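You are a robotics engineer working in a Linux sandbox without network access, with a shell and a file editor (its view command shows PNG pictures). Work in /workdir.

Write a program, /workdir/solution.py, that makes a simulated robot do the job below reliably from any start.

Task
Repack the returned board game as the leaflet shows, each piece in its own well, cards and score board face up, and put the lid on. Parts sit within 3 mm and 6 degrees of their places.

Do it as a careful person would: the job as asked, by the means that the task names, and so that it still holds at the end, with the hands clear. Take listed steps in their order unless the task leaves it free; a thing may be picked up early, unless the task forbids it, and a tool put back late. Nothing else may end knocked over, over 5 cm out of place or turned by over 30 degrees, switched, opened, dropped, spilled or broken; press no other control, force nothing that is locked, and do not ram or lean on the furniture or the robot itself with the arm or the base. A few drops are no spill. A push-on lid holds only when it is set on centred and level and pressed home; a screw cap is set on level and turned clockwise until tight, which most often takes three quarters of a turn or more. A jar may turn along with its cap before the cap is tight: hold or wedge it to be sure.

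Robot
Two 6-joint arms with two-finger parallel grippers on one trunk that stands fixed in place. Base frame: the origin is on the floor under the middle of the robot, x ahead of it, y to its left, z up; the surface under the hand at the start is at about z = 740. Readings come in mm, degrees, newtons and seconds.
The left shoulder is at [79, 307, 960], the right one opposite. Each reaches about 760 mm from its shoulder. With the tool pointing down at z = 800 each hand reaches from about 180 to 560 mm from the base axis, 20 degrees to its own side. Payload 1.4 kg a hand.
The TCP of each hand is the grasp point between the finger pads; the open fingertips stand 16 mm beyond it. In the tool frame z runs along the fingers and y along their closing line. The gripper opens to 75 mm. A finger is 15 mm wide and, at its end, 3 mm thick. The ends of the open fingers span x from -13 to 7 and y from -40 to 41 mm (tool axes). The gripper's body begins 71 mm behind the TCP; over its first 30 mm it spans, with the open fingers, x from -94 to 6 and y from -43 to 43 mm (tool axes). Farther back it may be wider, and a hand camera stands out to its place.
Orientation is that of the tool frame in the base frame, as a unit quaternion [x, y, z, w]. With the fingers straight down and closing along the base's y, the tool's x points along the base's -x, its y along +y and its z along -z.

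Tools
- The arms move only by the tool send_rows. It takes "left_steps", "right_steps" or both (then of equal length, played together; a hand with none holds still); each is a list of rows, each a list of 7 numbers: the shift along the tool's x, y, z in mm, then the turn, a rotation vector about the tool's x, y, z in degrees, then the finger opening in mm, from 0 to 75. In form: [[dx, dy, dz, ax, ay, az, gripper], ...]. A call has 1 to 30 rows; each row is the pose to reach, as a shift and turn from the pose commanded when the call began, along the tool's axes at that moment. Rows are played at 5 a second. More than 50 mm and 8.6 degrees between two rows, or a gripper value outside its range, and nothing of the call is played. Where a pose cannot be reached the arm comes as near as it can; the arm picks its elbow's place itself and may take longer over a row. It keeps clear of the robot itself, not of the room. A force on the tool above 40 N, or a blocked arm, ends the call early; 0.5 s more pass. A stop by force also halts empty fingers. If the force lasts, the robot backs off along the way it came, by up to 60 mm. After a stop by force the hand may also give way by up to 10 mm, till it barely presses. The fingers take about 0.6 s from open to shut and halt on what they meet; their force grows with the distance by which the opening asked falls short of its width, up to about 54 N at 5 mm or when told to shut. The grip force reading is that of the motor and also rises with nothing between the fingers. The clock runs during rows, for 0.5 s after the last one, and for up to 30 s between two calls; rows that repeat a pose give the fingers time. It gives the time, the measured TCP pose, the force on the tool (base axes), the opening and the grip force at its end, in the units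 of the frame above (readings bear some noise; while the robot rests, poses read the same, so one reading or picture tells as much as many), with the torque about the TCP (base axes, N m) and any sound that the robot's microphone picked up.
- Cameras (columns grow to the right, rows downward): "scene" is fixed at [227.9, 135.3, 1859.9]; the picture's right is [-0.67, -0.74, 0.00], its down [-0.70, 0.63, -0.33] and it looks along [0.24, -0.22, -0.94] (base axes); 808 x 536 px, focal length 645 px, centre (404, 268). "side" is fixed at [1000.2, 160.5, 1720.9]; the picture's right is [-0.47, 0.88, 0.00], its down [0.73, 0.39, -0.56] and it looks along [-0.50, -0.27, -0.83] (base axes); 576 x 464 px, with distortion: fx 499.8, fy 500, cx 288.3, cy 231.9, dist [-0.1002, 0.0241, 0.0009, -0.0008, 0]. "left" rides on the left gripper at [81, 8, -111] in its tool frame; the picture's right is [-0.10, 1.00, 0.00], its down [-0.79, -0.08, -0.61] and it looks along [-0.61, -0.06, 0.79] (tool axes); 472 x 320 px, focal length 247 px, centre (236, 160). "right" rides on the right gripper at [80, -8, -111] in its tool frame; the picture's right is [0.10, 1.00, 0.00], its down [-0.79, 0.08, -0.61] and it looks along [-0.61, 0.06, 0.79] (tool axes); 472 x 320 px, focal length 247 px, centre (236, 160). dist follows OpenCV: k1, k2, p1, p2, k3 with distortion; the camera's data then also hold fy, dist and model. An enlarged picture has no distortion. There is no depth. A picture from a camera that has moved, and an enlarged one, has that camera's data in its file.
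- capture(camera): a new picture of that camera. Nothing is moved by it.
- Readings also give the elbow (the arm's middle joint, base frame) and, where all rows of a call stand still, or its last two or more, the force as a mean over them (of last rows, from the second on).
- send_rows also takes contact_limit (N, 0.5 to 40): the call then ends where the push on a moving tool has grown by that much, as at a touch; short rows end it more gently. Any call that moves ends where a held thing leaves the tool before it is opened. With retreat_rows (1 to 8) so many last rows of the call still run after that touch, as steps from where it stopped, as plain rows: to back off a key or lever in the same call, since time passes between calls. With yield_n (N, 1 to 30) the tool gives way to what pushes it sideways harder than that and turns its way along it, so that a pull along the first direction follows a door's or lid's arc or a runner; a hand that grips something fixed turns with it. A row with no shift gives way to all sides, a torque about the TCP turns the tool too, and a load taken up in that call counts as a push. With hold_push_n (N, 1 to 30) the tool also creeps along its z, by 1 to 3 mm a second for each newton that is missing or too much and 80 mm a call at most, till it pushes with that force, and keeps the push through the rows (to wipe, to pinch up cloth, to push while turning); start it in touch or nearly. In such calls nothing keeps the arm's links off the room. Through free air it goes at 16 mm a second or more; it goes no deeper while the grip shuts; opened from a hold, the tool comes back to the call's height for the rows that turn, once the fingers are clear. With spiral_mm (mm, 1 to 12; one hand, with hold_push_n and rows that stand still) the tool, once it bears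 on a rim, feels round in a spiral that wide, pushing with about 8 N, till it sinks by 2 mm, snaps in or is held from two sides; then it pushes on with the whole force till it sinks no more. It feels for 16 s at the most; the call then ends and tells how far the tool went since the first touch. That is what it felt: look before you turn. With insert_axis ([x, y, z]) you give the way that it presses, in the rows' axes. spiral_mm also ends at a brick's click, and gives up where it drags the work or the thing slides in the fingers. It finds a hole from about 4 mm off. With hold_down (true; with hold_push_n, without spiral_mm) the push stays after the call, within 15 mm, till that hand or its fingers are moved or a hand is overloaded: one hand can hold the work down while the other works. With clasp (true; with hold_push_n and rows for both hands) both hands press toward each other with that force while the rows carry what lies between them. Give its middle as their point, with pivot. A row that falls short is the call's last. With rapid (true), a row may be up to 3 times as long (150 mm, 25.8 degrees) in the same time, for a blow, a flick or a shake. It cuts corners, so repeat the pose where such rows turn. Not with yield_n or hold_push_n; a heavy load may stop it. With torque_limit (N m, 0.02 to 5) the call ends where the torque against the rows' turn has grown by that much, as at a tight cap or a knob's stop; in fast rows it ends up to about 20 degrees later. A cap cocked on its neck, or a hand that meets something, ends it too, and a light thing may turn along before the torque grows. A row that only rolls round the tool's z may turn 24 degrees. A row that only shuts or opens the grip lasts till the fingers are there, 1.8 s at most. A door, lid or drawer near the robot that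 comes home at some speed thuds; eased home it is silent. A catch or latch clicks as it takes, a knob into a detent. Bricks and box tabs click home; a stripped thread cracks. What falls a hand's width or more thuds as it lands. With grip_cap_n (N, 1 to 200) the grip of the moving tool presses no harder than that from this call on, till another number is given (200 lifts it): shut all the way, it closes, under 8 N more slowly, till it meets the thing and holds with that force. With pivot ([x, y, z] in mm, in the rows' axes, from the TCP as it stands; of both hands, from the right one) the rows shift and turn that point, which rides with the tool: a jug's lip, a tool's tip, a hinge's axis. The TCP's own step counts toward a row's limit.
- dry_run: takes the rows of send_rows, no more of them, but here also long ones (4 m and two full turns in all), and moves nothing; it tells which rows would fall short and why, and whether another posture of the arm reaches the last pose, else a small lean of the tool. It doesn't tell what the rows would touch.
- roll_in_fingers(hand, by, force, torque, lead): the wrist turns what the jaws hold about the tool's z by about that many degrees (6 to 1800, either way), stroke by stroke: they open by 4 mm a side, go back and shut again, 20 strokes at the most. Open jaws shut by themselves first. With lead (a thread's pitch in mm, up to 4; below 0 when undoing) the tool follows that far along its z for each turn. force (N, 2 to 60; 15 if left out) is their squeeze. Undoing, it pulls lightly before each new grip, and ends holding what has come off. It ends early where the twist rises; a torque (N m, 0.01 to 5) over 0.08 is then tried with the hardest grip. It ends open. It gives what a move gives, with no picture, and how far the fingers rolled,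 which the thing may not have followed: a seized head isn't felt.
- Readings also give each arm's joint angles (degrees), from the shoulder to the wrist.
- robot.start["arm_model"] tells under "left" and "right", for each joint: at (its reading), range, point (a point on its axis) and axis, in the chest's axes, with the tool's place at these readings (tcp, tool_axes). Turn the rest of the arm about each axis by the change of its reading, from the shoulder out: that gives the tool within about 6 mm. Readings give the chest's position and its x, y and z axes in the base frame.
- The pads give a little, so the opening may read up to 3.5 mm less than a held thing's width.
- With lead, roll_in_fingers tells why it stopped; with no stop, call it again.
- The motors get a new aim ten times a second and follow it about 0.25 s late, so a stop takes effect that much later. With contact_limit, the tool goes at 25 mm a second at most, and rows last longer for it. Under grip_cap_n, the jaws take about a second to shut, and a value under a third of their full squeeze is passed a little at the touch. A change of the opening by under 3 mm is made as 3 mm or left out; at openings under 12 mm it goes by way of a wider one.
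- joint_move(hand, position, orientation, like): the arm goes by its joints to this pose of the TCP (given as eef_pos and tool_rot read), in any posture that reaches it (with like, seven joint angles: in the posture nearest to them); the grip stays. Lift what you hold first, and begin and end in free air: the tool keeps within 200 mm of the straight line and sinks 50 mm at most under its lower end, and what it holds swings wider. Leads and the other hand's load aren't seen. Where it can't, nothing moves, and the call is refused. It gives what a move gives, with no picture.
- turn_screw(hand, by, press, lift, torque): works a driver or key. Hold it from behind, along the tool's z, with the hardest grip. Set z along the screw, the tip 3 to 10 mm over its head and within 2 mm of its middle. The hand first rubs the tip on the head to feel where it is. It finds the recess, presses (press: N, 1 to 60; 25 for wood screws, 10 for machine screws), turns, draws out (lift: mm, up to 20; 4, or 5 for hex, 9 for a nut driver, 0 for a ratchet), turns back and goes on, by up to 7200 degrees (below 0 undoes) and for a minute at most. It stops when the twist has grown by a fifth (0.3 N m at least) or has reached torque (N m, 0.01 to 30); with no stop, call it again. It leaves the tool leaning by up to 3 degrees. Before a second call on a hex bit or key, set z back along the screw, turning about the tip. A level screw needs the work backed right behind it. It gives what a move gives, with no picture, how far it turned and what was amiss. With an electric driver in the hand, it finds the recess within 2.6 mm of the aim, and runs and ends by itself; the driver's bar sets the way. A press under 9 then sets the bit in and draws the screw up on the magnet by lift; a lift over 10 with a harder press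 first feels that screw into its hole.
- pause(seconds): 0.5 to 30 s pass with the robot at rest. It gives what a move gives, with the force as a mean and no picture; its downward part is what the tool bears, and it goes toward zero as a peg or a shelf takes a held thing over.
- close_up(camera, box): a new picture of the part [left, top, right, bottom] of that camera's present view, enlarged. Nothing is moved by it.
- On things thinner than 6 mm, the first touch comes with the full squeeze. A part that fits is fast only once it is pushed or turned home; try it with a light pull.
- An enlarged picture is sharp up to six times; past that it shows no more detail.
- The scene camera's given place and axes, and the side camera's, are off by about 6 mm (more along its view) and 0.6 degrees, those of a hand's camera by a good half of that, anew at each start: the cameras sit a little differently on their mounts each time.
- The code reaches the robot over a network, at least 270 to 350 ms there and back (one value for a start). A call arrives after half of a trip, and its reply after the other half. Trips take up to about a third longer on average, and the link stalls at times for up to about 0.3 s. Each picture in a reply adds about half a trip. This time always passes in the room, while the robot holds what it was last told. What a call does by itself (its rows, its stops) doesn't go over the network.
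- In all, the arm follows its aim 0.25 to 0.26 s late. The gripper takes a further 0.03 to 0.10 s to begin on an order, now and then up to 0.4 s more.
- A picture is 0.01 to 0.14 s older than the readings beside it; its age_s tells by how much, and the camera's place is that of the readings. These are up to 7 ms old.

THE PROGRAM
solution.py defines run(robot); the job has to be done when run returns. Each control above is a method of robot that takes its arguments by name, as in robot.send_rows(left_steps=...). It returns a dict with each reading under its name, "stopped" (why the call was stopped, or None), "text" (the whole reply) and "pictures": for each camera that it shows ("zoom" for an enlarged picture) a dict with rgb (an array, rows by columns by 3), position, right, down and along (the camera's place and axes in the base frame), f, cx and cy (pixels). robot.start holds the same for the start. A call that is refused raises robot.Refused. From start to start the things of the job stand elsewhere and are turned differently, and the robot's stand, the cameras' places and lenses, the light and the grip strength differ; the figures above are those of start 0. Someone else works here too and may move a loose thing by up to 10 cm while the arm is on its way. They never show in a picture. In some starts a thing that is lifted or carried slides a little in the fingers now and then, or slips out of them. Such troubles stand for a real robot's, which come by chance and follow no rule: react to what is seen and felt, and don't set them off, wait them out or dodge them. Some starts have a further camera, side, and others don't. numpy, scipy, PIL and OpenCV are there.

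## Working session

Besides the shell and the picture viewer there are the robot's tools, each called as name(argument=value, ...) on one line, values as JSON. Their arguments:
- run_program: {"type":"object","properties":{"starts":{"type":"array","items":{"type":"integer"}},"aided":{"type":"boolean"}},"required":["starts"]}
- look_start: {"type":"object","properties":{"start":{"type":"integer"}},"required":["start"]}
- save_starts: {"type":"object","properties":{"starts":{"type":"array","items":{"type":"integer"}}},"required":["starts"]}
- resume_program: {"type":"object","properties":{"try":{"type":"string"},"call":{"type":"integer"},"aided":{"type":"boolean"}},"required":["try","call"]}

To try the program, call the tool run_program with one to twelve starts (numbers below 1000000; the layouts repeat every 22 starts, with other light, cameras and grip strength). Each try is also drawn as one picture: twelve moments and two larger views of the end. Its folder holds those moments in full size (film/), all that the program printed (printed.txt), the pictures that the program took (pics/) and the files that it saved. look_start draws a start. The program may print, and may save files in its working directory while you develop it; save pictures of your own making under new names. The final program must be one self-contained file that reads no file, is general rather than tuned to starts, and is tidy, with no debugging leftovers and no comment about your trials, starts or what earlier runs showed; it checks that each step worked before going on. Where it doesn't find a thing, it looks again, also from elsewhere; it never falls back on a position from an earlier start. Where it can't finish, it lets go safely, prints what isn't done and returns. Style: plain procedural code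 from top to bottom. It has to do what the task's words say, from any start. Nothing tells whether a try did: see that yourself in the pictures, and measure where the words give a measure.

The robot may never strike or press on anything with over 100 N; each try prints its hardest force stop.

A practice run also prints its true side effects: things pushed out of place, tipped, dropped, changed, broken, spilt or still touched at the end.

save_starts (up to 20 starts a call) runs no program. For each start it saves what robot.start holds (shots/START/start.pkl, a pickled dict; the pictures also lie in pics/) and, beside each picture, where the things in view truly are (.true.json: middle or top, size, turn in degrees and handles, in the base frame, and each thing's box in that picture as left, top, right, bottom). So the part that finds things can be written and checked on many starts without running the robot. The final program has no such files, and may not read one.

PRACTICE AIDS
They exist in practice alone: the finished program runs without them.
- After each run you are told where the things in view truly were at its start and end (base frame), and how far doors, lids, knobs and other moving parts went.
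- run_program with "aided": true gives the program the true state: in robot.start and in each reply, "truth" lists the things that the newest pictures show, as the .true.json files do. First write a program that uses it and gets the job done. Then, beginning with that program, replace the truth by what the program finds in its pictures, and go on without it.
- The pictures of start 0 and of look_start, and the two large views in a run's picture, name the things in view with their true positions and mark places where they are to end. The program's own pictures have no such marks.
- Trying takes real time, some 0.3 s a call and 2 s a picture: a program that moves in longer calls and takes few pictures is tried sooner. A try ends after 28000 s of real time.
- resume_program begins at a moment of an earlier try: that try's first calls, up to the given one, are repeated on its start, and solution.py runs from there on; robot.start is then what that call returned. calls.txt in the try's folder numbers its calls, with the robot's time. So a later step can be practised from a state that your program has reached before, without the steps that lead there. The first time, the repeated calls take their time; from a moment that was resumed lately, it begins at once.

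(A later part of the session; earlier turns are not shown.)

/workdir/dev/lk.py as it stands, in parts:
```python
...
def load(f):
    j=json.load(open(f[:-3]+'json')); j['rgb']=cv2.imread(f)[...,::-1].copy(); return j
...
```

```bash
cd /workdir; cat src/p8_pieces.py
```

```text
# ---------------------------------------------------------------- keeping things in sight

def share_needed(thing):
    """How much of a thing's outline has to fit; one that rests on the rim of its well lies partly in the dark."""
    return 0.4 if thing.perched else 0.55


def find_again(w, view, thing, reach):
    """Matches and fits a thing that lies within reach of where it was; tells whether it is there."""
    pose, cov = pose_of(w, thing), w.cov.copy()
    on_mat = is_on_mat(thing, pose)
    matches = match(w, view, thing, [pose], reach, facing=True, ground="any")[:1]
    if on_mat:
        matches.append(best_match(w, view, thing, rest_of(thing, pose), pose, reach))

    def fit_from(start, need=np.inf):
        moved = as_step(inv(pose) @ start)
        w.cov = cov.copy()
        mm, degrees = max(2, norm(moved[:3]) - 8), max(3, norm(moved[3:]) / DEG - 8)
        loosen(w, thing, flat_spread(mm, degrees) if on_mat else spread(mm, degrees))
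        return fit(w, view, thing, start, 6 if thing.size.max() > 100 else 3.5, need)

    starts = [nearest_turn(thing, start, pose) for score, start in matches if score > 0.2] + [pose]
    dbg("  again", thing.name, [round(m[0], 2) for m in matches], [round(float(fit_from(s)), 2) for s in starts])  #DBG
    # In the shade, the tub and the timer hardly stand out against the mat.
    need = 0.4 if thing.name in ("tub", "timer") else share_needed(thing)
    return fit_from(max(starts, key=fit_from), need) >= need


def follow(w, view, thing):
    """Fits a thing that should lie where it was, but may have been pushed."""
    need = share_needed(thing)
    if fit(w, view, thing, need=need, surprise=3.5 if thing is w.box else 5) >= need:
        return True
    loosen(w, thing, flat_spread(4, 2) if is_on_mat(thing, pose_of(w, thing)) else spread(3, 4))
    return fit(w, view, thing, reach=5, need=need) >= need or find_again(w, view, thing, 30)


def views_of(w, camera, thing, margin):
    """A camera's view of a thing; for the lid, which shows little but a dark side to a low hand, then the scene's."""
    yield view_of(w, camera, thing, margin)
    if thing is w.lid and camera in HANDS:
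        yield view_of(w, "scene", thing, 24)


def see(w, camera, thing, margin=8.0):
    if not any(follow(w, view, thing) for view in views_of(w, camera, thing, margin)):
        thing.found, thing.doubted = False, thing in w.pieces and thing.failures > 0
        raise Trouble("the %s is not where it was" % thing.name)
    if thing is w.box:
        follow_box(w)


def follow_held(w, view, piece, need, looseness=1):
    """Fits a piece that should sit in the fingers as it did, and gives the share that fits."""
    if w.arms[piece.holder].width < piece.width / 2:
        raise Trouble("the %s has slipped out of the fingers" % piece.name)
    loosen(w, piece, spread((0.2, 0.1, 0.4), (max(0.2, piece.swivel / 12), 0.8, 0.2)) * looseness)
    return fit(w, view, piece, need=need, surprise=4)


def see_held(w, piece):
    """Looks, well above all else, how a piece sits in the fingers, and raises Slid if that has changed much."""
    hand, held, at = piece.holder, w.value[piece.name], w.index[piece.name]
    view = view_of(w, hand, piece, 14)
    share, support = follow_held(w, view, piece, np.inf), piece.support
    cov, values, pads = w.cov.copy(), dict(w.value), tool_pose(w, hand) @ shift(*PAD)
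    slides = [pads @ shift(0, 0, mm) @ turn(Y, degrees * DEG) @ turn(X, aside * DEG) @ shift(*-PAD) @ held
              for aside in (0, -12, 12) if abs(aside) < 2 * piece.swivel
              for degrees in (0, -12, 12, -26, 26) for mm in (0, 4, -4, 8, 12)]
    near = share >= (0.6 if piece.die else 0.72)
    best_start(w, view, piece, slides[:1 if near else None], spread((3, 0.3, 3), (piece.swivel, 10, 0.7)), 2.5)
    better = fit(w, view, piece)
    moved = as_step(inv(held) @ w.value[piece.name])
    beyond_doubt = moved @ inv(cov[at, at] + w.cov[at, at]) @ moved > 3.5 ** 2
    slid = as_step(shift(*-PAD) @ w.value[piece.name] @ inv(held) @ shift(*PAD))
    dbg("  slide?", round(share, 2), round(better, 2), support, piece.support, slid / spread(1, 1), np.sqrt(moved @ inv(cov[at, at] + w.cov[at, at]) @ moved).round(1))  #DBG
    # The wider the swing, the better it has to fit, since an edge behind the piece may pass for one of its own.
    need = 0.55 + 0.35 * ramp(norm(slid[3:]) / DEG, 15, 30)
    if better < need or piece.support < support * (0.97 if beyond_doubt and near else 1.18):
        w.cov, w.value = cov, values
        if fit(w, view, piece, need=0.35, surprise=4) < 0.35:
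            raise Trouble("the %s is not seen in the fingers" % piece.name)
    elif np.abs(slid / spread(2, 4)).max() > 1:
        dbg("SLID", slid / spread(1, 1))  #DBG
        raise Slid("the %s has slid in the fingers" % piece.name)


def fit_lengthwise(w, view, board):
    """Fits the score board, which may have slid along its length, and tells whether it was seen.

    Its ends are easily mistaken for the fence or the wall, so the ends of its stripes tell how far it has slid.
    """
    pose, slides = inv(camera_belief(w, view.camera)[0]) @ pose_of(w, board), np.arange(-14, 15)
    line, striped = np.array([(x, y, 0) for y in (-2, 2) for x in range(-106, 107)]), 0
    for points, colour in board.marks:
        if colour != "yellow":
            rgb = sample(view, project(view, carry(pose, line + points.mean(0))).reshape(2, -1, 2))
            striped += (likeness(view, rgb, colour) - likeness(view, rgb, "tan")).sum(0)
    slid = slides[np.argmax(np.convolve(striped, np.ones(185), "valid") - 0.4 * np.abs(slides))]
    dbg("  stripes", slid)  #DBG
    w.value[board.name] = w.value[board.name] @ shift(slid)
    lengthwise = w.index[board.name].start
    w.cov[lengthwise, lengthwise] += 0.7 ** 2
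    return fit(w, view, board, surprise=5) >= 0.45


def read_pips(w, view, die):
    """Notes which face a die shows and tells whether that was plain; the pips tell well how the die lies."""
    pose = inv(camera_belief(w, view.camera)[0]) @ pose_of(w, die)
    rgb = sample(view, project(view, carry(pose, np.vstack([PIP_SPOTS, BETWEEN_PIPS])))[None])[0] + 1
    paleness = rgb.min(1) / rgb.max(1)
    paleness = paleness[:9] - np.median(paleness[9:])
    shown = paleness > 0.55 * paleness.max()
    plain = shows_top(view, pose) and paleness.max() > 0.2 and shown.sum() <= 6 and (shown == shown[::-1]).all()
    if plain:
        die.lines = pips(PIP_SPOTS[shown])
    return plain


def locate(w, hand, thing):
    """Makes sure that nothing has been moved, and finds a thing exactly from the hand above it."""
    w.overview = take_view(w, "scene")
    gone = [other for other in w.things if other.found and not other.packed and not still_there(w, other)]
    if thing.die:
        thing.lines = []
    view = not gone and next((view for view in views_of(w, hand, thing, 24) if find_again(w, view, thing, 22)), None)
    if not view:
        for other in gone or [thing]:
            other.found = False
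        thing.doubted = not gone and thing in w.pieces
        raise Trouble("the %s is not where it was" % (gone or [thing])[0].name)
    if thing.die:
        read_pips(w, view, thing)


# ---------------------------------------------------------------- dragging things over the mat

# In which parts of its way a thing is shifted along x, shifted along y, and turned.
TIMINGS = [((0, 1), (0, 1), (0, 1)), ((0, 0.6), (0.4, 1), (0, 1)), ((0, 0.5), (0, 0.5), (0.5, 1)),
           ((0.5, 1), (0.5, 1), (0, 0.5)), ((0, 0.7), (0, 0.7), (0.3, 1)), ((0, 1), (0, 1), (0.5, 0.95)),
           ((0, 0.35), (0.3, 1), (0.3, 0.7))]
# How far below a thing's top the fingertips aim, to hold it by friction.
PUSH = 14.0


def ground_way(start, place, spin, timing):
    shares = ramp(np.linspace(0, 1, 50)[:, None], *np.transpose(timing))
    way = turn(Z, spin * shares[:, 2]) @ shift(*-start[:3, 3]) @ start
    way[:, :3, 3] = start[:3, 3] + np.r_[place - start[:2, 3], 0] * shares
    return way


def is_hit(thing, way, solids, margin):
    """Whether a thing that is dragged along a way comes nearer to a solid than the margin, and than it is."""
    balls = footprint(thing)
    return any(gap.min() < min(margin, gap[0] - 1) for gap in (clearance(way, balls, [solid]) for solid in solids))


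def dragging_plan(w, thing, way, hold, slack):
    """The hand and the grip that take a thing farthest along a way, and how many of its poses they reach."""
    grips, opening, push = hold
    grips, move = np.array(grips), (inv(way[0]) @ way[-1])[:3, 3]
    heading = move @ grips[:, :3, :3] / (norm(move) + 1)
    # A fingertip that bears down while it runs ahead of the wrist digs in.
    ahead = heading @ (50, 0, 182) + np.abs(heading[:, 1]) * opening / 2
    awkward = 2 * (1 + grips[:, 2, 2]) + 3 * ramp(ahead, 10, 50) * bool(push)
    awkward += np.random.default_rng(thing.failures).uniform(0, min(thing.failures, 4), len(grips))
    options, least = [], len(way) / (8 if thing is w.box else 1.5)
    for hand in HANDS:
        for grip, extra, cost in zip(grips, awkward, strain(w, hand, way @ grips[:, None], slack)):
            reached = int(np.argmin(np.r_[np.isfinite(cost), False]))
            options += [(cost[:end].max() + extra + 8 * (1 - end / len(way)), hand, grip, end)
                        for end in {reached, reached * 4 // 5, reached // 2} if end > least]
    held = [thing] + [piece for piece in w.pieces if piece.packed and thing is w.box]
    others, balls = obstacles(w, held), hand_points(opening)
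    for _, hand, grip, end in possible(options)[:150]:
        tools = way[:end] @ grip
        ways = approach(tools[[0, -1]], REACH_IN)
        if (np.isfinite(strain(w, hand, ways, slack)).all()
                and clearance(ways[0], balls, solids_of(w, held)).min() > -0.5
                and clearance(np.concatenate([tools, *ways]), balls, others).min() > 6 - 1.5 * slack):
            return hand, grip, end
    return None


def fingertips_on(point, yaw, tilt, roll=0):
    """The tool's pose with the lowest edge of its fingertips on a point."""
    axes = turn(Z, yaw) @ turn(Y, -tilt * DEG) @ DOWN @ turn(Z, roll * DEG)
    return shift(*point) @ axes @ shift(-FINGER_FRONT, FINGER[0, 2] * np.sign(roll), -FINGER[0, 0])


def top_grips(thing, inset=None):
    """Tool poses in a thing's frame with the fingertips on its top: at its middle, or inset from its near edges."""
    poses = []
    for yaw in around(24):
        place = np.sign(np.round([np.cos(yaw), np.sin(yaw)], 3)) * (inset - thing.size[:2] / 2) if inset else (0, 0)
        poses += [fingertips_on((*place, thing.size[2] / 2), yaw, tilt) for tilt in (10, 22, 34)]
    return poses


def drag(w, thing, ways, *holds):
    """Slides a thing along the first of some ways that a hand can follow, and tells whether there was one.

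    Each hold gives grips, an opening and a push in mm. With a push the fingers bear on the thing, else they pinch it.
    """
    for slack, hold, way in product((0, SLACK), holds, ways):
        plan = dragging_plan(w, thing, way, hold, slack)
        if plan:
            break
    else:
        return False
    (hand, grip, end), (_, opening, push) = plan, hold
    dbg("DRAG", thing.name, hand, end, way[0][:2, 3], way[end - 1][:2, 3], round(yaw_of(way[end - 1]) / DEG), grip[:3, 3], round(yaw_of(grip) / DEG), np.degrees(np.arccos(-grip[2, 2])).round())  #DBG
    take_over(w, hand)
    w.arms[hand].opening = opening
    travel(w, hand, approach(way[0] @ grip, REACH_IN)[-1])
    locate(w, hand, thing)
    for distance in (22, 3 * bool(push)):
        start = nearest_turn(thing, pose_of(w, thing), way[0])
        close_in(w, hand, shift(*PAD), approach(start @ grip, [distance])[0] @ shift(*PAD), 1.8, 2, pace=8)
        if distance > 3:
            see(w, hand, thing)
    thing.found = False
    tools = [tool_pose(w, hand)]
    if push:
        tools += between(tools[-1], raised(start @ grip, -push), 4, 3)
    else:
        set_fingers(w, hand, 0, 3, grip_cap_n=45 if thing is w.box else GRIP_FORCE)
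    for pose in way[end - 1:2:-4][::-1]:
        tools += between(tools[-1], raised(pose @ grip, -push), 9, 4)
    lead(w, {hand: tools[1:]}, 3)
    if not push:
        close_in(w, hand, inv(grip), way[end - 1], (5, 5, 50), (90, 90, 2), 2)
        set_fingers(w, hand, opening, 2)
    slide(w, hand, approach(tool_pose(w, hand), REACH_IN)[-1], 10)
    park(w, hand)
    suppose(w, thing, way[end - 1], flat_spread(15, 8))
    thing.found = find_again(w, view_of(w, "scene", thing, 50), thing, 45)
    dbg("DRAGGED", thing.found, pose_of(w, thing)[:2, 3], round(yaw_of(pose_of(w, thing)) / DEG))  #DBG
    if not thing.found:
        survey(w)
    follow_box(w)
    return True


def drag_nearer(w, thing):
    """Slides a thing that lies far out towards the robot, held anyhow, and tells whether it could."""
    start = pose_of(w, thing)
    away = min((start[:2, 3] - shoulder(hand)[:2] for hand in HANDS), key=norm)
    if norm(away) < 540 or not is_on_mat(thing, start):
        return False
    ways = [ground_way(start, start[:2, 3] - turn(Z, aside * DEG)[:2, :2] @ away * length / norm(away), 0, TIMINGS[0])
            for length in (90, 50) for aside in (0, -25, 25, -50, 50)]
    ways = [way for way in ways if not is_hit(thing, way, obstacles(w, [thing])[1:], 20)]
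    level, yaws = inv(start) @ shift(*start[:3, 3]), range(-90, 91, 10)
    pinches = [level @ pose @ shift(z=-back) for back in (0, 4)
               for pose, _ in grips(5, [(yaw, 0) for yaw in yaws], (32, 42, 49, 54.5, 58.5))]
    holds = [(pinches, min(norm(thing.size[:2]) + OPEN_TO_GRIP, 75), 0)]
    if thing.size.max() > 100:
        holds.append((top_grips(thing, 20), 14, PUSH))
    # Rolled so that its camera is out of the way, the hand lies flatter and reaches farther than it can grip.
    top = 0, 0, extent(thing, start)[1][2] - start[2, 3]
    holds.append(([level @ fingertips_on(top, yaw * DEG, tilt, roll)
                   for yaw, tilt, roll in product(yaws, (50, 56, 62), (-60, 60))], 0, 9))
    return drag(w, thing, ways, *holds)


# ---------------------------------------------------------------- handling the pieces

GRIP_FORCE = 25
CARRY_HEIGHT = BOX_TOP + 14


def pick_up(w, hand, piece, grip):
    take_over(w, hand)
    w.arms[hand].opening = opening_for(w, pose_of(w, piece), grip)
    tool = way_to_thing(w, hand, piece, pose_of(w, piece), grip)[1] @ grip[0]
    travel(w, hand, approach(tool, REACH_IN)[-1])
    locate(w, hand, piece)
    cost, pose = way_to_thing(w, hand, piece, pose_of(w, piece), grip, true_joints(w, hand, tool), SLACK)
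    if not np.isfinite(cost):
        raise Trouble("the %s cannot be gripped as planned" % piece.name)
    seize = inv(pose_of(w, piece)) @ pose @ grip[0]
    above = extent(piece, pose)[1][2] + 4 - carry(pose @ grip[0], [(0, 0, 16)])[0, 2]
    for distance, mm in ((min(above / 0.88, 40), 2.0), (0, 1.5), (0, 1.2)):
        goal = approach(pose_of(w, piece) @ seize, [distance])[0]
        close_in(w, hand, shift(*PAD), goal @ shift(*PAD), mm, 1.5, pace=8 if distance else 4)
        if mm > 1.2:
            see(w, hand, piece)
    # The shutting fingers push the piece to their middle and turn it square with their pads.
    off = as_step(shift(*-PAD) @ inv(tool_pose(w, hand)) @ pose_of(w, piece) @ seize @ shift(*PAD))
    dbg("  grip error", off / spread(1, 1))  #DBG
    held = shift(*PAD) @ as_pose(off * (1, 0, 1, 0, 1, 0)) @ shift(*-PAD) @ inv(seize)
    piece.perched, piece.alarms = False, 0
    set_fingers(w, hand, 0, 3, grip_cap_n=GRIP_FORCE)
    dbg("  width", w.arms[hand].width, grip[1])  #DBG
    if abs(w.arms[hand].width - grip[1] + 1) > 4.5:
        piece.found = False
        raise Trouble("the fingers missed the %s" % piece.name)
    suppose(w, piece, tool_pose(w, hand) @ held, spread((1, 0.35, 1), (1, 2, 0.7)), hand)
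    piece.taken, piece.width = inv(seize), grip[1]
    slide(w, hand, approach(tool_pose(w, hand), [22], is_in_box(w, pose))[0], 6, 0)
    rise(w, hand, CARRY_HEIGHT)


def grip_on(w, piece):
    return inv(w.value[piece.name]), piece.width


def despite_slides(w, step, piece, *details):
    """Does a step with a piece that is held, and begins it anew when the piece slides in the fingers."""
    for _ in range(5):
        try:
            see_held(w, piece)
            return step(w, piece, *details)
        except Slid:
            rise(w, piece.holder, CARRY_HEIGHT)
            if piece.name == "tub" and is_in_box(w, raised(pose_of(w, piece), -CARRY_HEIGHT)):
                # Its pale body, which tells how it leans, stands out only against the mat.
                swing(w, piece.holder, WAITING)
                loosen(w, piece, spread((2, 0, 2), (0, 8, 0)))
    raise Trouble("the %s keeps sliding in the fingers" % piece.name)


def release(w, piece, rest, doubt):
    """Opens the fingers a little, and draws the hand back from a piece that should come to rest at a pose."""
    hand = piece.holder
    suppose(w, piece, rest, doubt)
    set_fingers(w, hand, piece.width + OPEN_TO_RELEASE, 2)
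    tool = tool_pose(w, hand)
    lead(w, {hand: between(tool, approach(tool, [38])[0], 6, 2)})


def put_down(w, piece, place, watch=True):
    """Sets a piece that is held down on the mat."""
    hand = piece.holder
    cost, place, tool = way_to_rest(w, hand, piece, place, grip_on(w, piece), LEANS_AT_NEED, SLACK)
    if not np.isfinite(cost):
        raise Trouble("the %s cannot be put down as planned" % piece.name)
    travel(w, hand, approach(tool, [CARRY_HEIGHT])[0])
    if watch:
        see_held(w, piece)
    close_in(w, hand, shift(*PAD), approach(tool, [8])[0] @ shift(*PAD), 1.5, 1.5, pace=8)
    drop = extent(piece, pose_of(w, piece))[0][2] - TABLE + 2.5
    for _ in range(3):
        start = tool_pose(w, hand)
        lead(w, {hand: between(start, raised(start, -drop), 2, 2)})
        dbg("  touch", drop, (start - tool_pose(w, hand))[2, 3], w.arms[hand].force)  #DBG
        if (start - tool_pose(w, hand))[2, 3] < drop - 1.5:
            break
        drop = 3.5
    # A hand that still pushes would spring onto the mat as it opens.
    lead(w, {hand: [tool_pose(w, hand)]})
    release(w, piece, shift(*(pose_of(w, piece) - place)[:2, 3]) @ place, flat_spread(2, 3))
    see(w, hand, piece, 24)


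def lay_down(w, piece):
    """Puts a piece that is held back on the mat as it seems to sit in the fingers, or else as it was taken."""
    hand = piece.holder
    for held in (w.value[piece.name], piece.taken):
        w.value[piece.name] = held
        plans = possible(plan for rest in piece.rests
                         for plan in resting_plans(w, piece, hand, grip_on(w, piece), rest, hand, (), LEANS_AT_NEED))
        if plans:
            return put_down(w, piece, plans[0][1], False)
    raise Trouble("there is no place to put the %s down" % piece.name)


def insert(w, piece):
    """Lowers a piece that is held into its well, watching both, and lets it go there."""
    hand = piece.holder
    cost, free = way_to_seat(w, hand, piece, grip_on(w, piece), pose_of(w, w.box), SLACK)
    if not np.isfinite(cost):
        raise Trouble("the %s is not held so that it can go into its well" % piece.name)
    low, high = extent(piece, free)
    depth = piece.rim - low[2]
    turns = np.array([2, 2, np.degrees(1 / (high - low)[:2].max())]).clip(0.4, 2)

    def steer(height, aside=(0, 0), mm=0.0, tries=1, pace=1.5):
        goal = pose_of(w, w.box) @ shift(*aside, depth + height) @ free
        close_in(w, hand, w.value[piece.name], goal, mm, turns, tries, pace)

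    def look(touched=False):
        """Where the piece is against the mouth of its well; it counts as higher if one end of it is."""
        view = view_of(w, hand, piece, 22)
        if follow_held(w, view, piece, 0.35) < 0.35 and not (touched and follow_held(w, view, piece, 0.5, 4) >= 0.5):
            dbg("SLID? lost")  #DBG
            # A dark piece is hard to tell from the mouth of its well; in the end the look from higher up has to do.
            piece.alarms += 1
            if piece.alarms <= 2:
                raise Slid("the %s has slid in the fingers" % piece.name)
        if touched:
            loosen(w, w.box, flat_spread(0.7, 0.25))
        if fit(w, view, w.box, need=0.6, surprise=3.5) < 0.6:
            see(w, hand, w.box)
        if piece.size.max() > 100:
            # The ends of a long piece lie out of the hand camera's view.
            view = view_of(w, "scene", w.box, 15)
            fit(w, view, w.box, need=0.5, surprise=5)
            fit_lengthwise(w, view, piece)
        dbg("  look", as_step(inv(free) @ inv(pose_of(w, w.box)) @ pose_of(w, piece))[3:] / DEG, (inv(pose_of(w, w.box)) @ pose_of(w, piece) - free)[:3, 3] - (0, 0, depth), w.arms[hand].force)  #DBG
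        off = inv(pose_of(w, w.box)) @ pose_of(w, piece) - free
        return off[:3, 3] + (0, 0, max(0, (block(*piece.size) @ off[2, :3]).max() - 1.3) - depth)

    travel(w, hand, raised(pose_of(w, w.box) @ free, CARRY_HEIGHT - low[2]) @ inv(w.value[piece.name]))
    see_held(w, piece)
    see(w, hand, w.box)
    steer(9, mm=2.0, tries=2, pace=8)
    see(w, hand, w.box)
    toward = (inv(pose_of(w, w.box)) @ tool_pose(w, hand))[:2, 0]
    for aside in np.array([0, 0, 1.0, -1.0, 0, 2.0, -2.0])[:, None] * toward:
        for _ in range(3):
            steer(2.5, aside, (0.7, 0.7, 1.2), 3, 3)
            if np.abs(look()[:2] - aside).max() < 0.9:
                break
        for height in (-1, -5):
            steer(max(height, -depth - 1), aside)
        if look(True)[2] < max(-2.8, 0.6 - depth):
            break
    else:
        raise Trouble("the %s does not go into its well" % piece.name)
    for _ in range(2):
        steer(-depth - 1, aside, (3, 3, 1.7), 1, 2)
    release(w, piece, pose_of(w, piece), spread(2, 4))
    see(w, hand, w.box)
    if not is_seated(w, hand, piece):
        raise Trouble("the %s has not settled in its well" % piece.name)


def set_aside(w, piece, entries, keep_clear=(), limit=np.inf):
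    """Moves a piece to a better place on the mat, if one is found at a cost under the limit."""
    cost, hand, grip, place = staging_plan(w, piece, entries, keep_clear)
    dbg("STAGE", piece.name, round(cost, 1), hand, None if place is None else place[:3, 3])  #DBG
    if cost < limit:
        pick_up(w, hand, piece, grip)
        despite_slides(w, put_down, piece, place)
    return cost < limit


def make_room(w, piece, keep_clear=()):
    """Moves the nearest neighbour away from a piece that cannot be gripped."""
    place = pose_of(w, piece)[:3, 3]
    others = possible((gaps(place, solids_of(w, [other])[0]), other) for other in w.pieces
                      if other is not piece and not other.packed)
    for distance, other in others:
        if distance < 190 and set_aside(w, other, [], list(keep_clear) + [(shift(*place), np.full(3, 190.0))]):
            return
    piece.found, piece.doubted = False, piece in w.pieces
    raise Trouble("no hand can grip the %s" % piece.name)


def pack(w, piece):
    """Takes a piece one step towards its well."""
    entries = ways_in(w, piece, pose_of(w, w.box))
    cost, hand, grip = direct_plan(w, piece, pose_of(w, piece), entries)
    dbg("PACK", piece.name, round(cost, 1), hand, grip and np.degrees(np.arccos(-(piece.seat @ grip[0])[2, 2])).round())  #DBG
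    if cost > 3 and set_aside(w, piece, entries, limit=cost - 1):
        return
    if not np.isfinite(cost):
        return drag_nearer(w, piece) or make_room(w, piece)
    pick_up(w, hand, piece, grip)
    despite_slides(w, insert, piece)


def inspect(w, pieces):
    """Looks once more whether pieces lie in their wells, before they are covered."""
    sides = []
    for _ in range(3):
        hand = look_from_new_side(w, np.mean([pose_of(w, piece)[:3, 3] for piece in pieces], 0) + (0, 0, 18), sides)
        see(w, hand or "scene", w.box)
        pieces = [piece for piece in pieces if not is_seated(w, hand or "scene", piece)]
        if not pieces:
            return
        if any(piece.found for piece in pieces):
            break
    raise Trouble("the %s is no longer in its well" % pieces[0].name)
```

```bash
cd /workdir; cat src/p3_belief.py; sed -n 60,181p src/p2_things.py
```

```text
# ---------------------------------------------------------------- what is known
# One Kalman filter holds the errors of the arms and the cameras and the poses of the things.

OFFSET_SPREAD = np.array([1, 1, 1, 3, 3, 3]) * DEG
SAG = np.array([0, 0.07, 0.07, 0.7, 0.7, 0.3]) * DEG
LASH = np.array([0.15, 0.06, 0.03, 0.05, 0.09, 0.05]) * DEG
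PLAY_SPREAD = np.array([0.11, 0.08, 0.08, 0.13, 0.13, 0.13]) * DEG


def spread(mm, degrees):
    return np.r_[np.broadcast_to(mm, 3), np.broadcast_to(degrees, 3) * DEG]


def flat_spread(mm, degrees):
    """The doubt about a thing that lies on the table."""
    return spread((mm, mm, 0.2), (0.1, 0.1, degrees))


def add_unknown(w, name, value, doubt):
    w.value[name], w.index[name] = value, slice(len(w.cov), len(w.cov) + 6)
    w.cov = block_diag(w.cov, np.diag(doubt ** 2))


def picture_pose(picture):
    pose = shift(*picture["position"])
    axes = np.stack([picture["right"], picture["down"], picture["along"]], 1)
    pose[:3, :3] = Rotation.from_matrix(axes).as_matrix()
    return pose


def read_pose(reply, hand):
    pose = shift(*reply[hand + "_eef_pos"])
    pose[:3, :3] = Rotation.from_quat(reply[hand + "_tool_rot"]).as_matrix()
    return pose


def tool_in_picture(arm, picture):
    """The tool's pose, as it would be read, when its camera took a picture.

    The camera's given place is off the readings by a small shift in the base frame. That shift and the camera's place
    on the hand are fitted from all pictures that were taken at rest.
    """
    camera = picture_pose(picture)
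    if arm.resting_at is not None:
        slope = np.c_[(camera @ inv(arm.mount))[:3, :3], np.eye(3)]
        arm.sums += slope.T @ np.c_[slope, camera[:3, 3] - arm.resting_at]
        arm.resting_at = None
    arm.mount[:3, 3], off = np.linalg.solve(arm.sums[:, :6], arm.sums[:, 6]).reshape(2, 3)
    return shift(*-off) @ camera @ inv(arm.mount)


def new_world(robot):
    w = Record(robot=robot, value={}, index={}, cov=np.zeros((0, 0)), arms={}, casts={}, tints={}, box=new_box(),
               lid=new_lid(), pieces=new_pieces(), leaflet=None, overview=None, work_yaw=None,
               calibrated=False, clasped=False)
    w.things = [w.box, w.lid] + w.pieces
    w.box.edges, w.box.kinds = box_edges(w.pieces)
    w.box.marks = [(block(2 * (BOX_X - WALL), 2 * (BOX_Y - WALL), 0) + (0, 0, INSERT_TOP), "grey")]
    pictures = robot.start["pictures"]
    for hand in HANDS:
        pose = read_pose(robot.start, hand)
        mount = inv(pose) @ picture_pose(pictures[hand])
        w.arms[hand] = Record(command=pose, joints=joints_for(hand, pose), mount=mount.copy(), opening=75.0,
                              width=robot.start[hand + "_gripper_width"], lead=np.zeros(6), extra=np.zeros(6),
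                              parked=False, resting_at=pose[:3, 3], sums=np.eye(6, 7) * (0, 0, 0, 0.3, 0.3, 0.3, 0))
        tool_in_picture(w.arms[hand], pictures[hand])
        add_unknown(w, hand + " offset", np.zeros(6), OFFSET_SPREAD)
        add_unknown(w, hand + " sag", SAG.copy(), 0.6 * SAG + 1e-6)
        add_unknown(w, hand + " lash", LASH.copy(), np.full(6, 0.06 * DEG))
        add_unknown(w, hand + " base", shift(*shoulder(hand)), spread(4, 0.5))
        add_unknown(w, hand + " play", np.zeros(6), PLAY_SPREAD)
        add_unknown(w, hand + " bend", np.zeros(6), np.zeros(6))
        add_unknown(w, hand, mount, spread(4, 0.4))
    add_unknown(w, "scene", picture_pose(pictures["scene"]), spread((5, 5, 8), 0.6))
    for thing in w.things:
        add_unknown(w, thing.name, np.eye(4), np.ones(6))
    w.first_cov = w.cov.copy()
    return w


def note_joints(w, hand, joints):
    """Takes in a new reading; the more a joint has turned, the less is known of its play."""
    arm, at = w.arms[hand], w.index[hand + " play"]
    keep = 0.97 * np.exp(-np.abs(joints - arm.joints) / (0.8 * DEG))
    arm.lead = np.clip(arm.lead + (joints - arm.joints) / (0.2 * DEG), -1, 1)
    arm.joints = joints
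    w.value[hand + " play"] *= keep
    w.cov[at] *= keep[:, None]
    w.cov[:, at] *= keep
    w.cov[at, at] += np.diag((1 - keep ** 2) * PLAY_SPREAD ** 2)


def joint_error(w, hand, joints):
    return w.value[hand + " offset"] + w.value[hand + " sag"] * weight_torques(hand, joints)


def tool_belief(w, hand):
    """The tool's true pose, and how it changes with the unknowns."""
    read, lead = w.arms[hand].joints, w.arms[hand].lead
    loose = w.value[hand + " play"] + w.value[hand + " bend"] - w.value[hand + " lash"] * lead
    poses = link_poses(hand, read + joint_error(w, hand, read) + loose)
    by_joint = np.stack([adjoint(inv(poses[-1]) @ pose)[:, 3 + axis] for pose, axis in zip(poses, JOINT_AXES)], 1)
    by_joint *= joint_signs(hand)
    slope = np.zeros((6, len(w.cov)))
    for name in (" offset", " play", " bend"):
        slope[:, w.index[hand + name]] = by_joint
    slope[:, w.index[hand + " sag"]] = by_joint * weight_torques(hand, read)
    slope[:, w.index[hand + " lash"]] = -by_joint * lead
    from_base = shift(*-shoulder(hand)) @ poses[-1]
    slope[:, w.index[hand + " base"]] = adjoint(inv(from_base))
    return w.value[hand + " base"] @ from_base, slope


def belief(w, name, holder):
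    """The pose of a camera or thing, which may ride on a hand, and how it changes with the unknowns."""
    base, slope = tool_belief(w, holder) if holder else (np.eye(4), np.zeros((6, len(w.cov))))
    if name is None:
        return base, slope
    slope = adjoint(inv(w.value[name])) @ slope
    slope[:, w.index[name]] += np.eye(6)
    return base @ w.value[name], slope


def tool_pose(w, hand):
    return tool_belief(w, hand)[0]


def camera_belief(w, camera):
    return belief(w, camera, camera if camera in HANDS else None)


def pose_of(w, thing):
    return belief(w, thing.name, thing.holder)[0] if thing.holder else w.value[thing.name]


def loosen(w, thing, doubt):
    """Adds doubt about a thing's pose: along the base's axes, or about the pads along the axes of its holder."""
    pose, at = w.value[thing.name], w.index[thing.name]
    inward = adjoint(inv(pose) @ shift(*(PAD if thing.holder else pose[:3, 3])))
    inward[5] *= 0.01 if thing.round else 1
    w.cov[at, at] += inward @ np.diag(doubt ** 2) @ inward.T


def forget(w, name, doubt=np.zeros(6)):
    at = w.index[name]
    w.cov[at] = w.cov[:, at] = 0
    w.cov[at, at] = np.diag(doubt ** 2)


def suppose(w, thing, pose, doubt, holder=None):
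    """Forgets what was known of a thing and takes it to be at a pose."""
    forget(w, thing.name)
    w.value[thing.name] = inv(tool_pose(w, holder)) @ pose if holder else pose.copy()
    thing.found, thing.holder = True, holder
    loosen(w, thing, doubt)


def learn(w, slope, prior, step, information):
    """Takes in a fitted step of a relative pose, with the information that the picture gave on it."""
    weight = inv(prior)
    gain = w.cov @ slope.T
    change = gain @ weight @ step
    w.cov -= gain @ (weight - weight @ inv(information + weight) @ weight) @ gain.T
    w.cov = (w.cov + w.cov.T) / 2
    for name, at in w.index.items():
        value = w.value[name]
        w.value[name] = value + change[at] if value.ndim == 1 else value @ as_pose(change[at])



def new_tub():
    parts = [(lathe([(18, 5.6), (18, 11.8), (16.8, 13)]), "yellow"),
             (lathe([(17, -13), (17.8, -12), (17.8, 5.6)]), "grey")]
    from_below = [(UPSIDE_DOWN @ pose, width) for pose, width in grips(7, [(0, 36)], (0, 30, 55))]
    return new_thing("tub", (36, 36, 26), parts, seat=shift(78, 32, 19), turns=EVERY_WAY,
                     rests=[shift(z=13), raised(LYING, 18), raised(UPSIDE_DOWN, 13)],
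                     grips=grips(9.5, [(0, 36)]) + lying_grips(2, 36, (66, 90, 114, 135)) + from_below)


def new_timer():
    caps = [(lathe([(11, 28 * s), (11, 34.3 * s), (10.3, 35 * s)]), "mint") for s in (1, -1)]
    sideways = lying_grips(0, 21, (70, 80, 90, 100, 110, 122, 134, 144))
    return new_thing("timer", (22, 22, 70), caps + [(lathe([(10, -28), (10, 28)]), None)],
                     rests=[shift(z=35), raised(LYING, 11)], seat=shift(62, -17, 20.3) @ LYING,
                     turns=np.concatenate([EVERY_WAY, EVERY_WAY @ UPSIDE_DOWN]),
                     grips=grips(0, [(0, 21)], (54, 58)) + grips(20, [(0, 21)]) + sideways)


def pips(spots):
    return [(lathe([(1.62, 0)]) + spot, "white") for spot in spots]


def new_die(name, x):
    return new_thing(name, (18, 18, 18), [(block(18, 18, 18, 1.7), "red")], seat=shift(x, -50, 22),
                     turns=turn(Z, around(4)), grips=grips(6, [(0, 18)]),
                     marks=pips(PIP_SPOTS[::2]), die=True)


def new_pawn(colour, x):
    head = [(7 * np.sin(a), 8.6 - 7.4 * np.cos(a)) for a in np.linspace(0.3, np.pi, 12)]
    profiles = [[(8.8, -16), (9, -12), (8.4, -10.5), (6.4, -7)], [(6.4, -7), (5.1, -3)], [(5.1, -3), (4.4, 4)], head]
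    from_below = [(UPSIDE_DOWN @ pose, width) for pose, width in grips(13, [(0, 18)], (-15, 0, 20, 42, 55))]
    return new_thing(colour + " pawn", (18, 18, 32), [(lathe(p), colour) for p in profiles], seat=shift(x, -43, 21),
                     rests=[shift(z=16), raised(turn(Y, 96 * DEG), 7.6)], turns=EVERY_WAY, swivel=9,
                     grips=grips(9, [(0, 14)]) + lying_grips(8.6, 14, (67, 80, 96, 112, 128, 144)) + from_below)


def new_board():
    stripes = [(block(184, 7, 0) + (0, y, 6), colour)
               for y, colour in ((15, "red"), (5, "yellow"), (-5, "green"), (-15, "blue"))]
    return new_thing("score board", (200, 50, 12), [(block(200, 50, 12, 1.4), "tan")], marks=stripes,
                     lines=[stripes[0], stripes[3]], seat=shift(0, 32, 38), rim=FENCE_TOP,
                     grips=grips(3.5, [(0, 50), (180, 50)]))


def new_lid():
    marks = [(block(226, 84, 0) + (0, 36, 16), "tan"), (block(226, 72, 0) + (0, -42, 16), "teal")]
    return new_thing("lid", LID_SIZE, [(block(*LID_SIZE), "teal"), (block(226, 156, 0) + (0, 0, 16), "tan")],
                     marks=marks, seat=shift(z=BOX_TOP + WALL - LID_SIZE[2] / 2), rim=BOX_TOP)


def box_walls(thickness):
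    """The blocks that stand above the insert: the walls, made thick outwards, and the fence of the score board."""
    half, walls = thickness / 2, []
    for s in (1, -1):
        walls += [((s * (BOX_X - WALL + half), 0, BOX_TOP / 2), (half, BOX_Y, BOX_TOP / 2)),
                  ((0, s * (BOX_Y - WALL + half), BOX_TOP / 2), (BOX_X, half, BOX_TOP / 2)),
                  ((s * 104, 32, 34), (3, 31, 12)),
                  ((s * 98, 3.8, 34), (8, 2.6, 12)), ((s * 98, 60.2, 34), (8, 2.6, 12))]
    return np.array(walls, float)


def new_box():
    """The box's frame lies in the middle of its floor, y towards the wells of the cards."""
    insert = np.array([(0, 0, INSERT_TOP / 2), (BOX_X - WALL, BOX_Y - WALL, INSERT_TOP / 2)])
    shell = block(2 * BOX_X, 2 * BOX_Y, BOX_TOP) + (0, 0, BOX_TOP / 2)
    walls = [(x, s * (BOX_Y - 1), 0) for s in (1, -1) for x in (-60, 0, 60)]
    walls += [(s * (BOX_X - 1), -35, 90) for s in (1, -1)]
    pinches = [(shift(x, y) @ pose, width) for x, y, yaw in walls
               for pose, width in grips(38, [(yaw, WALL), (yaw + 180, WALL)], (-15, 0, 15, 30, 45))]
    return new_thing("box", (2 * BOX_X, 2 * BOX_Y, BOX_TOP), [(shell, "teal")], rests=[np.eye(4)], grips=pinches,
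                     solids=[insert, *box_walls(WALL)])


def new_pieces():
    """What goes into the box, in the leaflet's order."""
    pawns = [new_pawn(colour, x) for colour, x in (("green", -85), ("red", -54), ("blue", -23), ("yellow", 8))]
    return [new_cards("orange", -64), new_cards("purple", 14), new_tub(), new_timer(),
            new_die("first die", 46), new_die("second die", 82), *pawns, new_board()]


def nearest_turn(thing, pose, like):
    """Of the poses in which a thing looks just as it does at one, that which is turned most like another."""
    poses = pose @ thing.turns
    return poses[np.argmax((poses[:, :3, :3] * like[:3, :3]).sum((1, 2)))]


def extent(thing, pose):
    """The least and the greatest coordinates of a thing at a pose."""
    points = carry(pose, np.vstack([points for points, _ in thing.parts]))
    return points.min(0), points.max(0)


def rectangle_edge(x, y, z, half_x, half_y):
    """Points round a level rectangle, each with its outward direction."""
    rows = []
    for out, along, depth, length in (((1, 0), (0, 1), half_x, half_y), ((0, 1), (1, 0), half_y, half_x)):
        places = np.linspace(3 - length, length - 3, int(length / 2) + 1)
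        rows += [(x + s * depth * out[0] + t * along[0], y + s * depth * out[1] + t * along[1], z,
                  s * out[0], s * out[1], 0) for s in (1, -1) for t in places]
    return np.array(rows)


def box_edges(pieces):
    """Edge points of the box, and their kinds: 0 a well's rim, 1 the wall's foot inside,
    2 and 3 the wall's top inside and outside, 4 the wall's foot outside."""
    wells = []
    for piece in pieces[:-1]:
        low, high = extent(piece, piece.seat)
        (x, y, _), (half_x, half_y, _) = (low + high) / 2, (high - low) / 2 + WELL_GAP
        if piece.round and piece.seat[2, 2] > 0.5:
            angles = around(int(2 * half_x) + 4)
            out = np.c_[np.cos(angles), np.sin(angles), 0 * angles]
            wells.append(np.c_[out * half_x + (x, y, INSERT_TOP), out])
        else:
            wells.append(rectangle_edge(x, y, INSERT_TOP, half_x, half_y))
    groups = [np.vstack(wells)] + [rectangle_edge(0, 0, z, BOX_X - inset, BOX_Y - inset)
                                   for z, inset in ((INSERT_TOP, WALL), (BOX_TOP, WALL), (BOX_TOP, 0), (0, 0))]
    return np.vstack(groups), np.concatenate([np.full(len(group), k) for k, group in enumerate(groups)])
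```

```bash
cd /workdir; cat > dev/cams.py <<'E'
import json,glob,os,numpy as np,re
def cams():
    rows={}
    for d in glob.glob('/workdir/runs/*_start*')+glob.glob('/workdir/shots/*'):
        fs=sorted(glob.glob(d+'/pics/*scene.json'))
        if not fs: continue
        rows[int(re.findall(r'(\d+)$',d)[0])]=json.load(open(fs[0]))
    return rows
if __name__=='__main__':
    rows=cams(); out=[]
    for s,j in rows.items():
        p=np.array(j['position']);a=np.array(j['along']);t=(760-p[2])/a[2];aim=p+t*a
        out.append((np.degrees(np.arcsin(-a[2])),np.degrees(np.arctan2(-a[1],-a[0])),t,aim[0],aim[1],s,j['f']))
    out=np.array(sorted(out))
    np.set_printoptions(suppress=True,linewidth=200)
    print(len(out)); print(out[:22].round()); print(np.histogram(out[:,0],np.arange(30,91,5))); print(np.histogram(out[:,1],np.arange(-180,181,30)))
E
python dev/cams.py
```

```text
164
[[  33.  116. 1825.  445.  -38.  192.  736.]
 [  34. -118. 1214.  619.  115. 1001.  704.]
 [  47.   19. 1116.  379.   63.   38.  628.]
 [  49.   36. 1039.  484.   33.  165.  647.]
 [  56.   71. 1015.  448.  131.  187.  689.]
 [  60.   54. 1172.  490.   36.  155.  655.]
 [  65.  141. 1247.  521. -105.  129.  718.]
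 [  65.  125. 1195.  487.  -65.  184.  682.]
 [  65.  180. 1236.  571.   53.  170.  704.]
 [  67. -164. 1131.  490.  132.  190.  733.]
 [  67. -162. 1216.  481.  -22.  152.  653.]
 [  67. -165. 1275.  547.  -47.  138.  659.]
 [  67.  179. 1159.  540.   56.    4.  711.]
 [  67.   39. 1449.  398.    0.    3.  736.]
 [  68.  118. 1440.  410.   54.  135.  736.]
 [  68. -165. 1129.  486.  130. 1004.  726.]
 [  68. -123. 1150.  398.   25.   35.  661.]
 [  68.  131. 1496.  456.  -31.  172.  736.]
 [  69. -130. 1155.  414.   39.  123.  642.]
 [  69.   15. 1258.  414.  -69.  199.  636.]
 [  69. -179. 1249.  498.  -35. 1018.  721.]
 [  69.  143. 1186.  475.   22. 1007.  608.]]
(array([ 2,  0,  0,  2,  0,  2,  0, 20, 64, 48, 24,  2]), array([30, 35, 40, 45, 50, 55, 60, 65, 70, 75, 80, 85, 90]))
(array([37, 25,  2,  3,  2,  8, 12, 16,  4,  7, 14, 34]), array([-180, -150, -120,  -90,  -60,  -30,    0,   30,   60,   90,  120,  150,  180]))
```

save_starts(starts=[2000,2001,2002,2003,2004,2005,2006,2007,2008,2009,2010,2011,2012,2013,2014,2015,2016,2017,2018,2019])

```text
shots/2000: start.pkl, pics/000_scene.true.json, pics/000_right.true.json, pics/000_left.true.json, pics/000_side.true.json
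shots/2001: start.pkl, pics/000_scene.true.json, pics/000_right.true.json, pics/000_left.true.json, pics/000_side.true.json
shots/2002: start.pkl, pics/000_scene.true.json, pics/000_right.true.json, pics/000_left.true.json, pics/000_side.true.json
shots/2003: start.pkl, pics/000_scene.true.json, pics/000_right.true.json, pics/000_left.true.json, pics/000_side.true.json
shots/2004: start.pkl, pics/000_scene.true.json, pics/000_right.true.json, pics/000_left.true.json, pics/000_side.true.json
shots/2005: start.pkl, pics/000_scene.true.json, pics/000_right.true.json, pics/000_left.true.json, pics/000_side.true.json
shots/2006: start.pkl, pics/000_scene.true.json, pics/000_right.true.json, pics/000_left.true.json, pics/000_side.true.json
shots/2007: start.pkl, pics/000_scene.true.json, pics/000_right.true.json, pics/000_left.true.json, pics/000_side.true.json
shots/2008: start.pkl, pics/000_scene.true.json, pics/000_right.true.json, pics/000_left.true.json, pics/000_side.true.json
shots/2009: start.pkl, pics/000_scene.true.json, pics/000_right.true.json, pics/000_left.true.json, pics/000_side.true.json
shots/2010: start.pkl, pics/000_scene.true.json, pics/000_right.true.json, pics/000_left.true.json, pics/000_side.true.json
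shots/2011: start.pkl, pics/000_scene.true.json, pics/000_right.true.json, pics/000_left.true.json, pics/000_side.true.json
shots/2012: start.pkl, pics/000_scene.true.json, pics/000_right.true.json, pics/000_left.true.json, pics/000_side.true.json
shots/2013: start.pkl, pics/000_scene.true.json, pics/000_right.true.json, pics/000_left.true.json, pics/000_side.true.json
shots/2014: start.pkl, pics/000_scene.true.json, pics/000_right.true.json, pics/000_left.true.json, pics/000_side.true.json
shots/2015: start.pkl, pics/000_scene.true.json, pics/000_right.true.json, pics/000_left.true.json, pics/000_side.true.json
shots/2016: start.pkl, pics/000_scene.true.json, pics/000_right.true.json, pics/000_left.true.json, pics/000_side.true.json
shots/2017: start.pkl, pics/000_scene.true.json, pics/000_right.true.json, pics/000_left.true.json, pics/000_side.true.json
shots/2018: start.pkl, pics/000_scene.true.json, pics/000_right.true.json, pics/000_left.true.json, pics/000_side.true.json
shots/2019: start.pkl, pics/000_scene.true.json, pics/000_right.true.json, pics/000_left.true.json, pics/000_side.true.json
```

save_starts(starts=[2020,2021,2022,2023,2024,2025,2026,2027,2028,2029,2030,2031,2032,2033,2034,2035,2036,2037,2038,2039])

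```text
shots/2020: start.pkl, pics/000_scene.true.json, pics/000_right.true.json, pics/000_left.true.json, pics/000_side.true.json
shots/2021: start.pkl, pics/000_scene.true.json, pics/000_right.true.json, pics/000_left.true.json, pics/000_side.true.json
shots/2022: start.pkl, pics/000_scene.true.json, pics/000_right.true.json, pics/000_left.true.json, pics/000_side.true.json
shots/2023: start.pkl, pics/000_scene.true.json, pics/000_right.true.json, pics/000_left.true.json, pics/000_side.true.json
shots/2024: start.pkl, pics/000_scene.true.json, pics/000_right.true.json, pics/000_left.true.json, pics/000_side.true.json
shots/2025: start.pkl, pics/000_scene.true.json, pics/000_right.true.json, pics/000_left.true.json, pics/000_side.true.json
shots/2026: start.pkl, pics/000_scene.true.json, pics/000_right.true.json, pics/000_left.true.json, pics/000_side.true.json
shots/2027: start.pkl, pics/000_scene.true.json, pics/000_right.true.json, pics/000_left.true.json, pics/000_side.true.json
shots/2028: start.pkl, pics/000_scene.true.json, pics/000_right.true.json, pics/000_left.true.json, pics/000_side.true.json
shots/2029: start.pkl, pics/000_scene.true.json, pics/000_right.true.json, pics/000_left.true.json, pics/000_side.true.json
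shots/2030: start.pkl, pics/000_scene.true.json, pics/000_right.true.json, pics/000_left.true.json, pics/000_side.true.json
shots/2031: start.pkl, pics/000_scene.true.json, pics/000_right.true.json, pics/000_left.true.json, pics/000_side.true.json
shots/2032: start.pkl, pics/000_scene.true.json, pics/000_right.true.json, pics/000_left.true.json, pics/000_side.true.json
shots/2033: start.pkl, pics/000_scene.true.json, pics/000_right.true.json, pics/000_left.true.json, pics/000_side.true.json
shots/2034: start.pkl, pics/000_scene.true.json, pics/000_right.true.json, pics/000_left.true.json, pics/000_side.true.json
shots/2035: start.pkl, pics/000_scene.true.json, pics/000_right.true.json, pics/000_left.true.json, pics/000_side.true.json
shots/2036: start.pkl, pics/000_scene.true.json, pics/000_right.true.json, pics/000_left.true.json, pics/000_side.true.json
shots/2037: start.pkl, pics/000_scene.true.json, pics/000_right.true.json, pics/000_left.true.json, pics/000_side.true.json
shots/2038: start.pkl, pics/000_scene.true.json, pics/000_right.true.json, pics/000_left.true.json, pics/000_side.true.json
shots/2039: start.pkl, pics/000_scene.true.json, pics/000_right.true.json, pics/000_left.true.json, pics/000_side.true.json
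```

save_starts(starts=[2040,2041,2042,2043,2044,2045,2046,2047,2048,2049,2050,2051,2052,2053,2054,2055,2056,2057,2058,2059])

```text
shots/2040: start.pkl, pics/000_scene.true.json, pics/000_right.true.json, pics/000_left.true.json, pics/000_side.true.json
shots/2041: start.pkl, pics/000_scene.true.json, pics/000_right.true.json, pics/000_left.true.json, pics/000_side.true.json
shots/2042: start.pkl, pics/000_scene.true.json, pics/000_right.true.json, pics/000_left.true.json, pics/000_side.true.json
shots/2043: start.pkl, pics/000_scene.true.json, pics/000_right.true.json, pics/000_left.true.json, pics/000_side.true.json
shots/2044: start.pkl, pics/000_scene.true.json, pics/000_right.true.json, pics/000_left.true.json, pics/000_side.true.json
shots/2045: start.pkl, pics/000_scene.true.json, pics/000_right.true.json, pics/000_left.true.json, pics/000_side.true.json
shots/2046: start.pkl, pics/000_scene.true.json, pics/000_right.true.json, pics/000_left.true.json, pics/000_side.true.json
shots/2047: start.pkl, pics/000_scene.true.json, pics/000_right.true.json, pics/000_left.true.json, pics/000_side.true.json
shots/2048: start.pkl, pics/000_scene.true.json, pics/000_right.true.json, pics/000_left.true.json, pics/000_side.true.json
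shots/2049: start.pkl, pics/000_scene.true.json, pics/000_right.true.json, pics/000_left.true.json, pics/000_side.true.json
shots/2050: start.pkl, pics/000_scene.true.json, pics/000_right.true.json, pics/000_left.true.json, pics/000_side.true.json
shots/2051: start.pkl, pics/000_scene.true.json, pics/000_right.true.json, pics/000_left.true.json, pics/000_side.true.json
shots/2052: start.pkl, pics/000_scene.true.json, pics/000_right.true.json, pics/000_left.true.json, pics/000_side.true.json
shots/2053: start.pkl, pics/000_scene.true.json, pics/000_right.true.json, pics/000_left.true.json, pics/000_side.true.json
shots/2054: start.pkl, pics/000_scene.true.json, pics/000_right.true.json, pics/000_left.true.json, pics/000_side.true.json
shots/2055: start.pkl, pics/000_scene.true.json, pics/000_right.true.json, pics/000_left.true.json, pics/000_side.true.json
shots/2056: start.pkl, pics/000_scene.true.json, pics/000_right.true.json, pics/000_left.true.json, pics/000_side.true.json
shots/2057: start.pkl, pics/000_scene.true.json, pics/000_right.true.json, pics/000_left.true.json, pics/000_side.true.json
shots/2058: start.pkl, pics/000_scene.true.json, pics/000_right.true.json, pics/000_left.true.json, pics/000_side.true.json
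shots/2059: start.pkl, pics/000_scene.true.json, pics/000_right.true.json, pics/000_left.true.json, pics/000_side.true.json
```

save_starts(starts=[2060,2061,2062,2063,2064,2065,2066,2067,2068,2069,2070,2071,2072,2073,2074,2075,2076,2077,2078,2079])

```text
shots/2060: start.pkl, pics/000_scene.true.json, pics/000_right.true.json, pics/000_left.true.json, pics/000_side.true.json
shots/2061: start.pkl, pics/000_scene.true.json, pics/000_right.true.json, pics/000_left.true.json, pics/000_side.true.json
shots/2062: start.pkl, pics/000_scene.true.json, pics/000_right.true.json, pics/000_left.true.json, pics/000_side.true.json
shots/2063: start.pkl, pics/000_scene.true.json, pics/000_right.true.json, pics/000_left.true.json, pics/000_side.true.json
shots/2064: start.pkl, pics/000_scene.true.json, pics/000_right.true.json, pics/000_left.true.json, pics/000_side.true.json
shots/2065: start.pkl, pics/000_scene.true.json, pics/000_right.true.json, pics/000_left.true.json, pics/000_side.true.json
shots/2066: start.pkl, pics/000_scene.true.json, pics/000_right.true.json, pics/000_left.true.json, pics/000_side.true.json
shots/2067: start.pkl, pics/000_scene.true.json, pics/000_right.true.json, pics/000_left.true.json, pics/000_side.true.json
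shots/2068: start.pkl, pics/000_scene.true.json, pics/000_right.true.json, pics/000_left.true.json, pics/000_side.true.json
shots/2069: start.pkl, pics/000_scene.true.json, pics/000_right.true.json, pics/000_left.true.json, pics/000_side.true.json
shots/2070: start.pkl, pics/000_scene.true.json, pics/000_right.true.json, pics/000_left.true.json, pics/000_side.true.json
shots/2071: start.pkl, pics/000_scene.true.json, pics/000_right.true.json, pics/000_left.true.json, pics/000_side.true.json
shots/2072: start.pkl, pics/000_scene.true.json, pics/000_right.true.json, pics/000_left.true.json, pics/000_side.true.json
shots/2073: start.pkl, pics/000_scene.true.json, pics/000_right.true.json, pics/000_left.true.json, pics/000_side.true.json
shots/2074: start.pkl, pics/000_scene.true.json, pics/000_right.true.json, pics/000_left.true.json, pics/000_side.true.json
shots/2075: start.pkl, pics/000_scene.true.json, pics/000_right.true.json, pics/000_left.true.json, pics/000_side.true.json
shots/2076: start.pkl, pics/000_scene.true.json, pics/000_right.true.json, pics/000_left.true.json, pics/000_side.true.json
shots/2077: start.pkl, pics/000_scene.true.json, pics/000_right.true.json, pics/000_left.true.json, pics/000_side.true.json
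shots/2078: start.pkl, pics/000_scene.true.json, pics/000_right.true.json, pics/000_left.true.json, pics/000_side.true.json
shots/2079: start.pkl, pics/000_scene.true.json, pics/000_right.true.json, pics/000_left.true.json, pics/000_side.true.json
```

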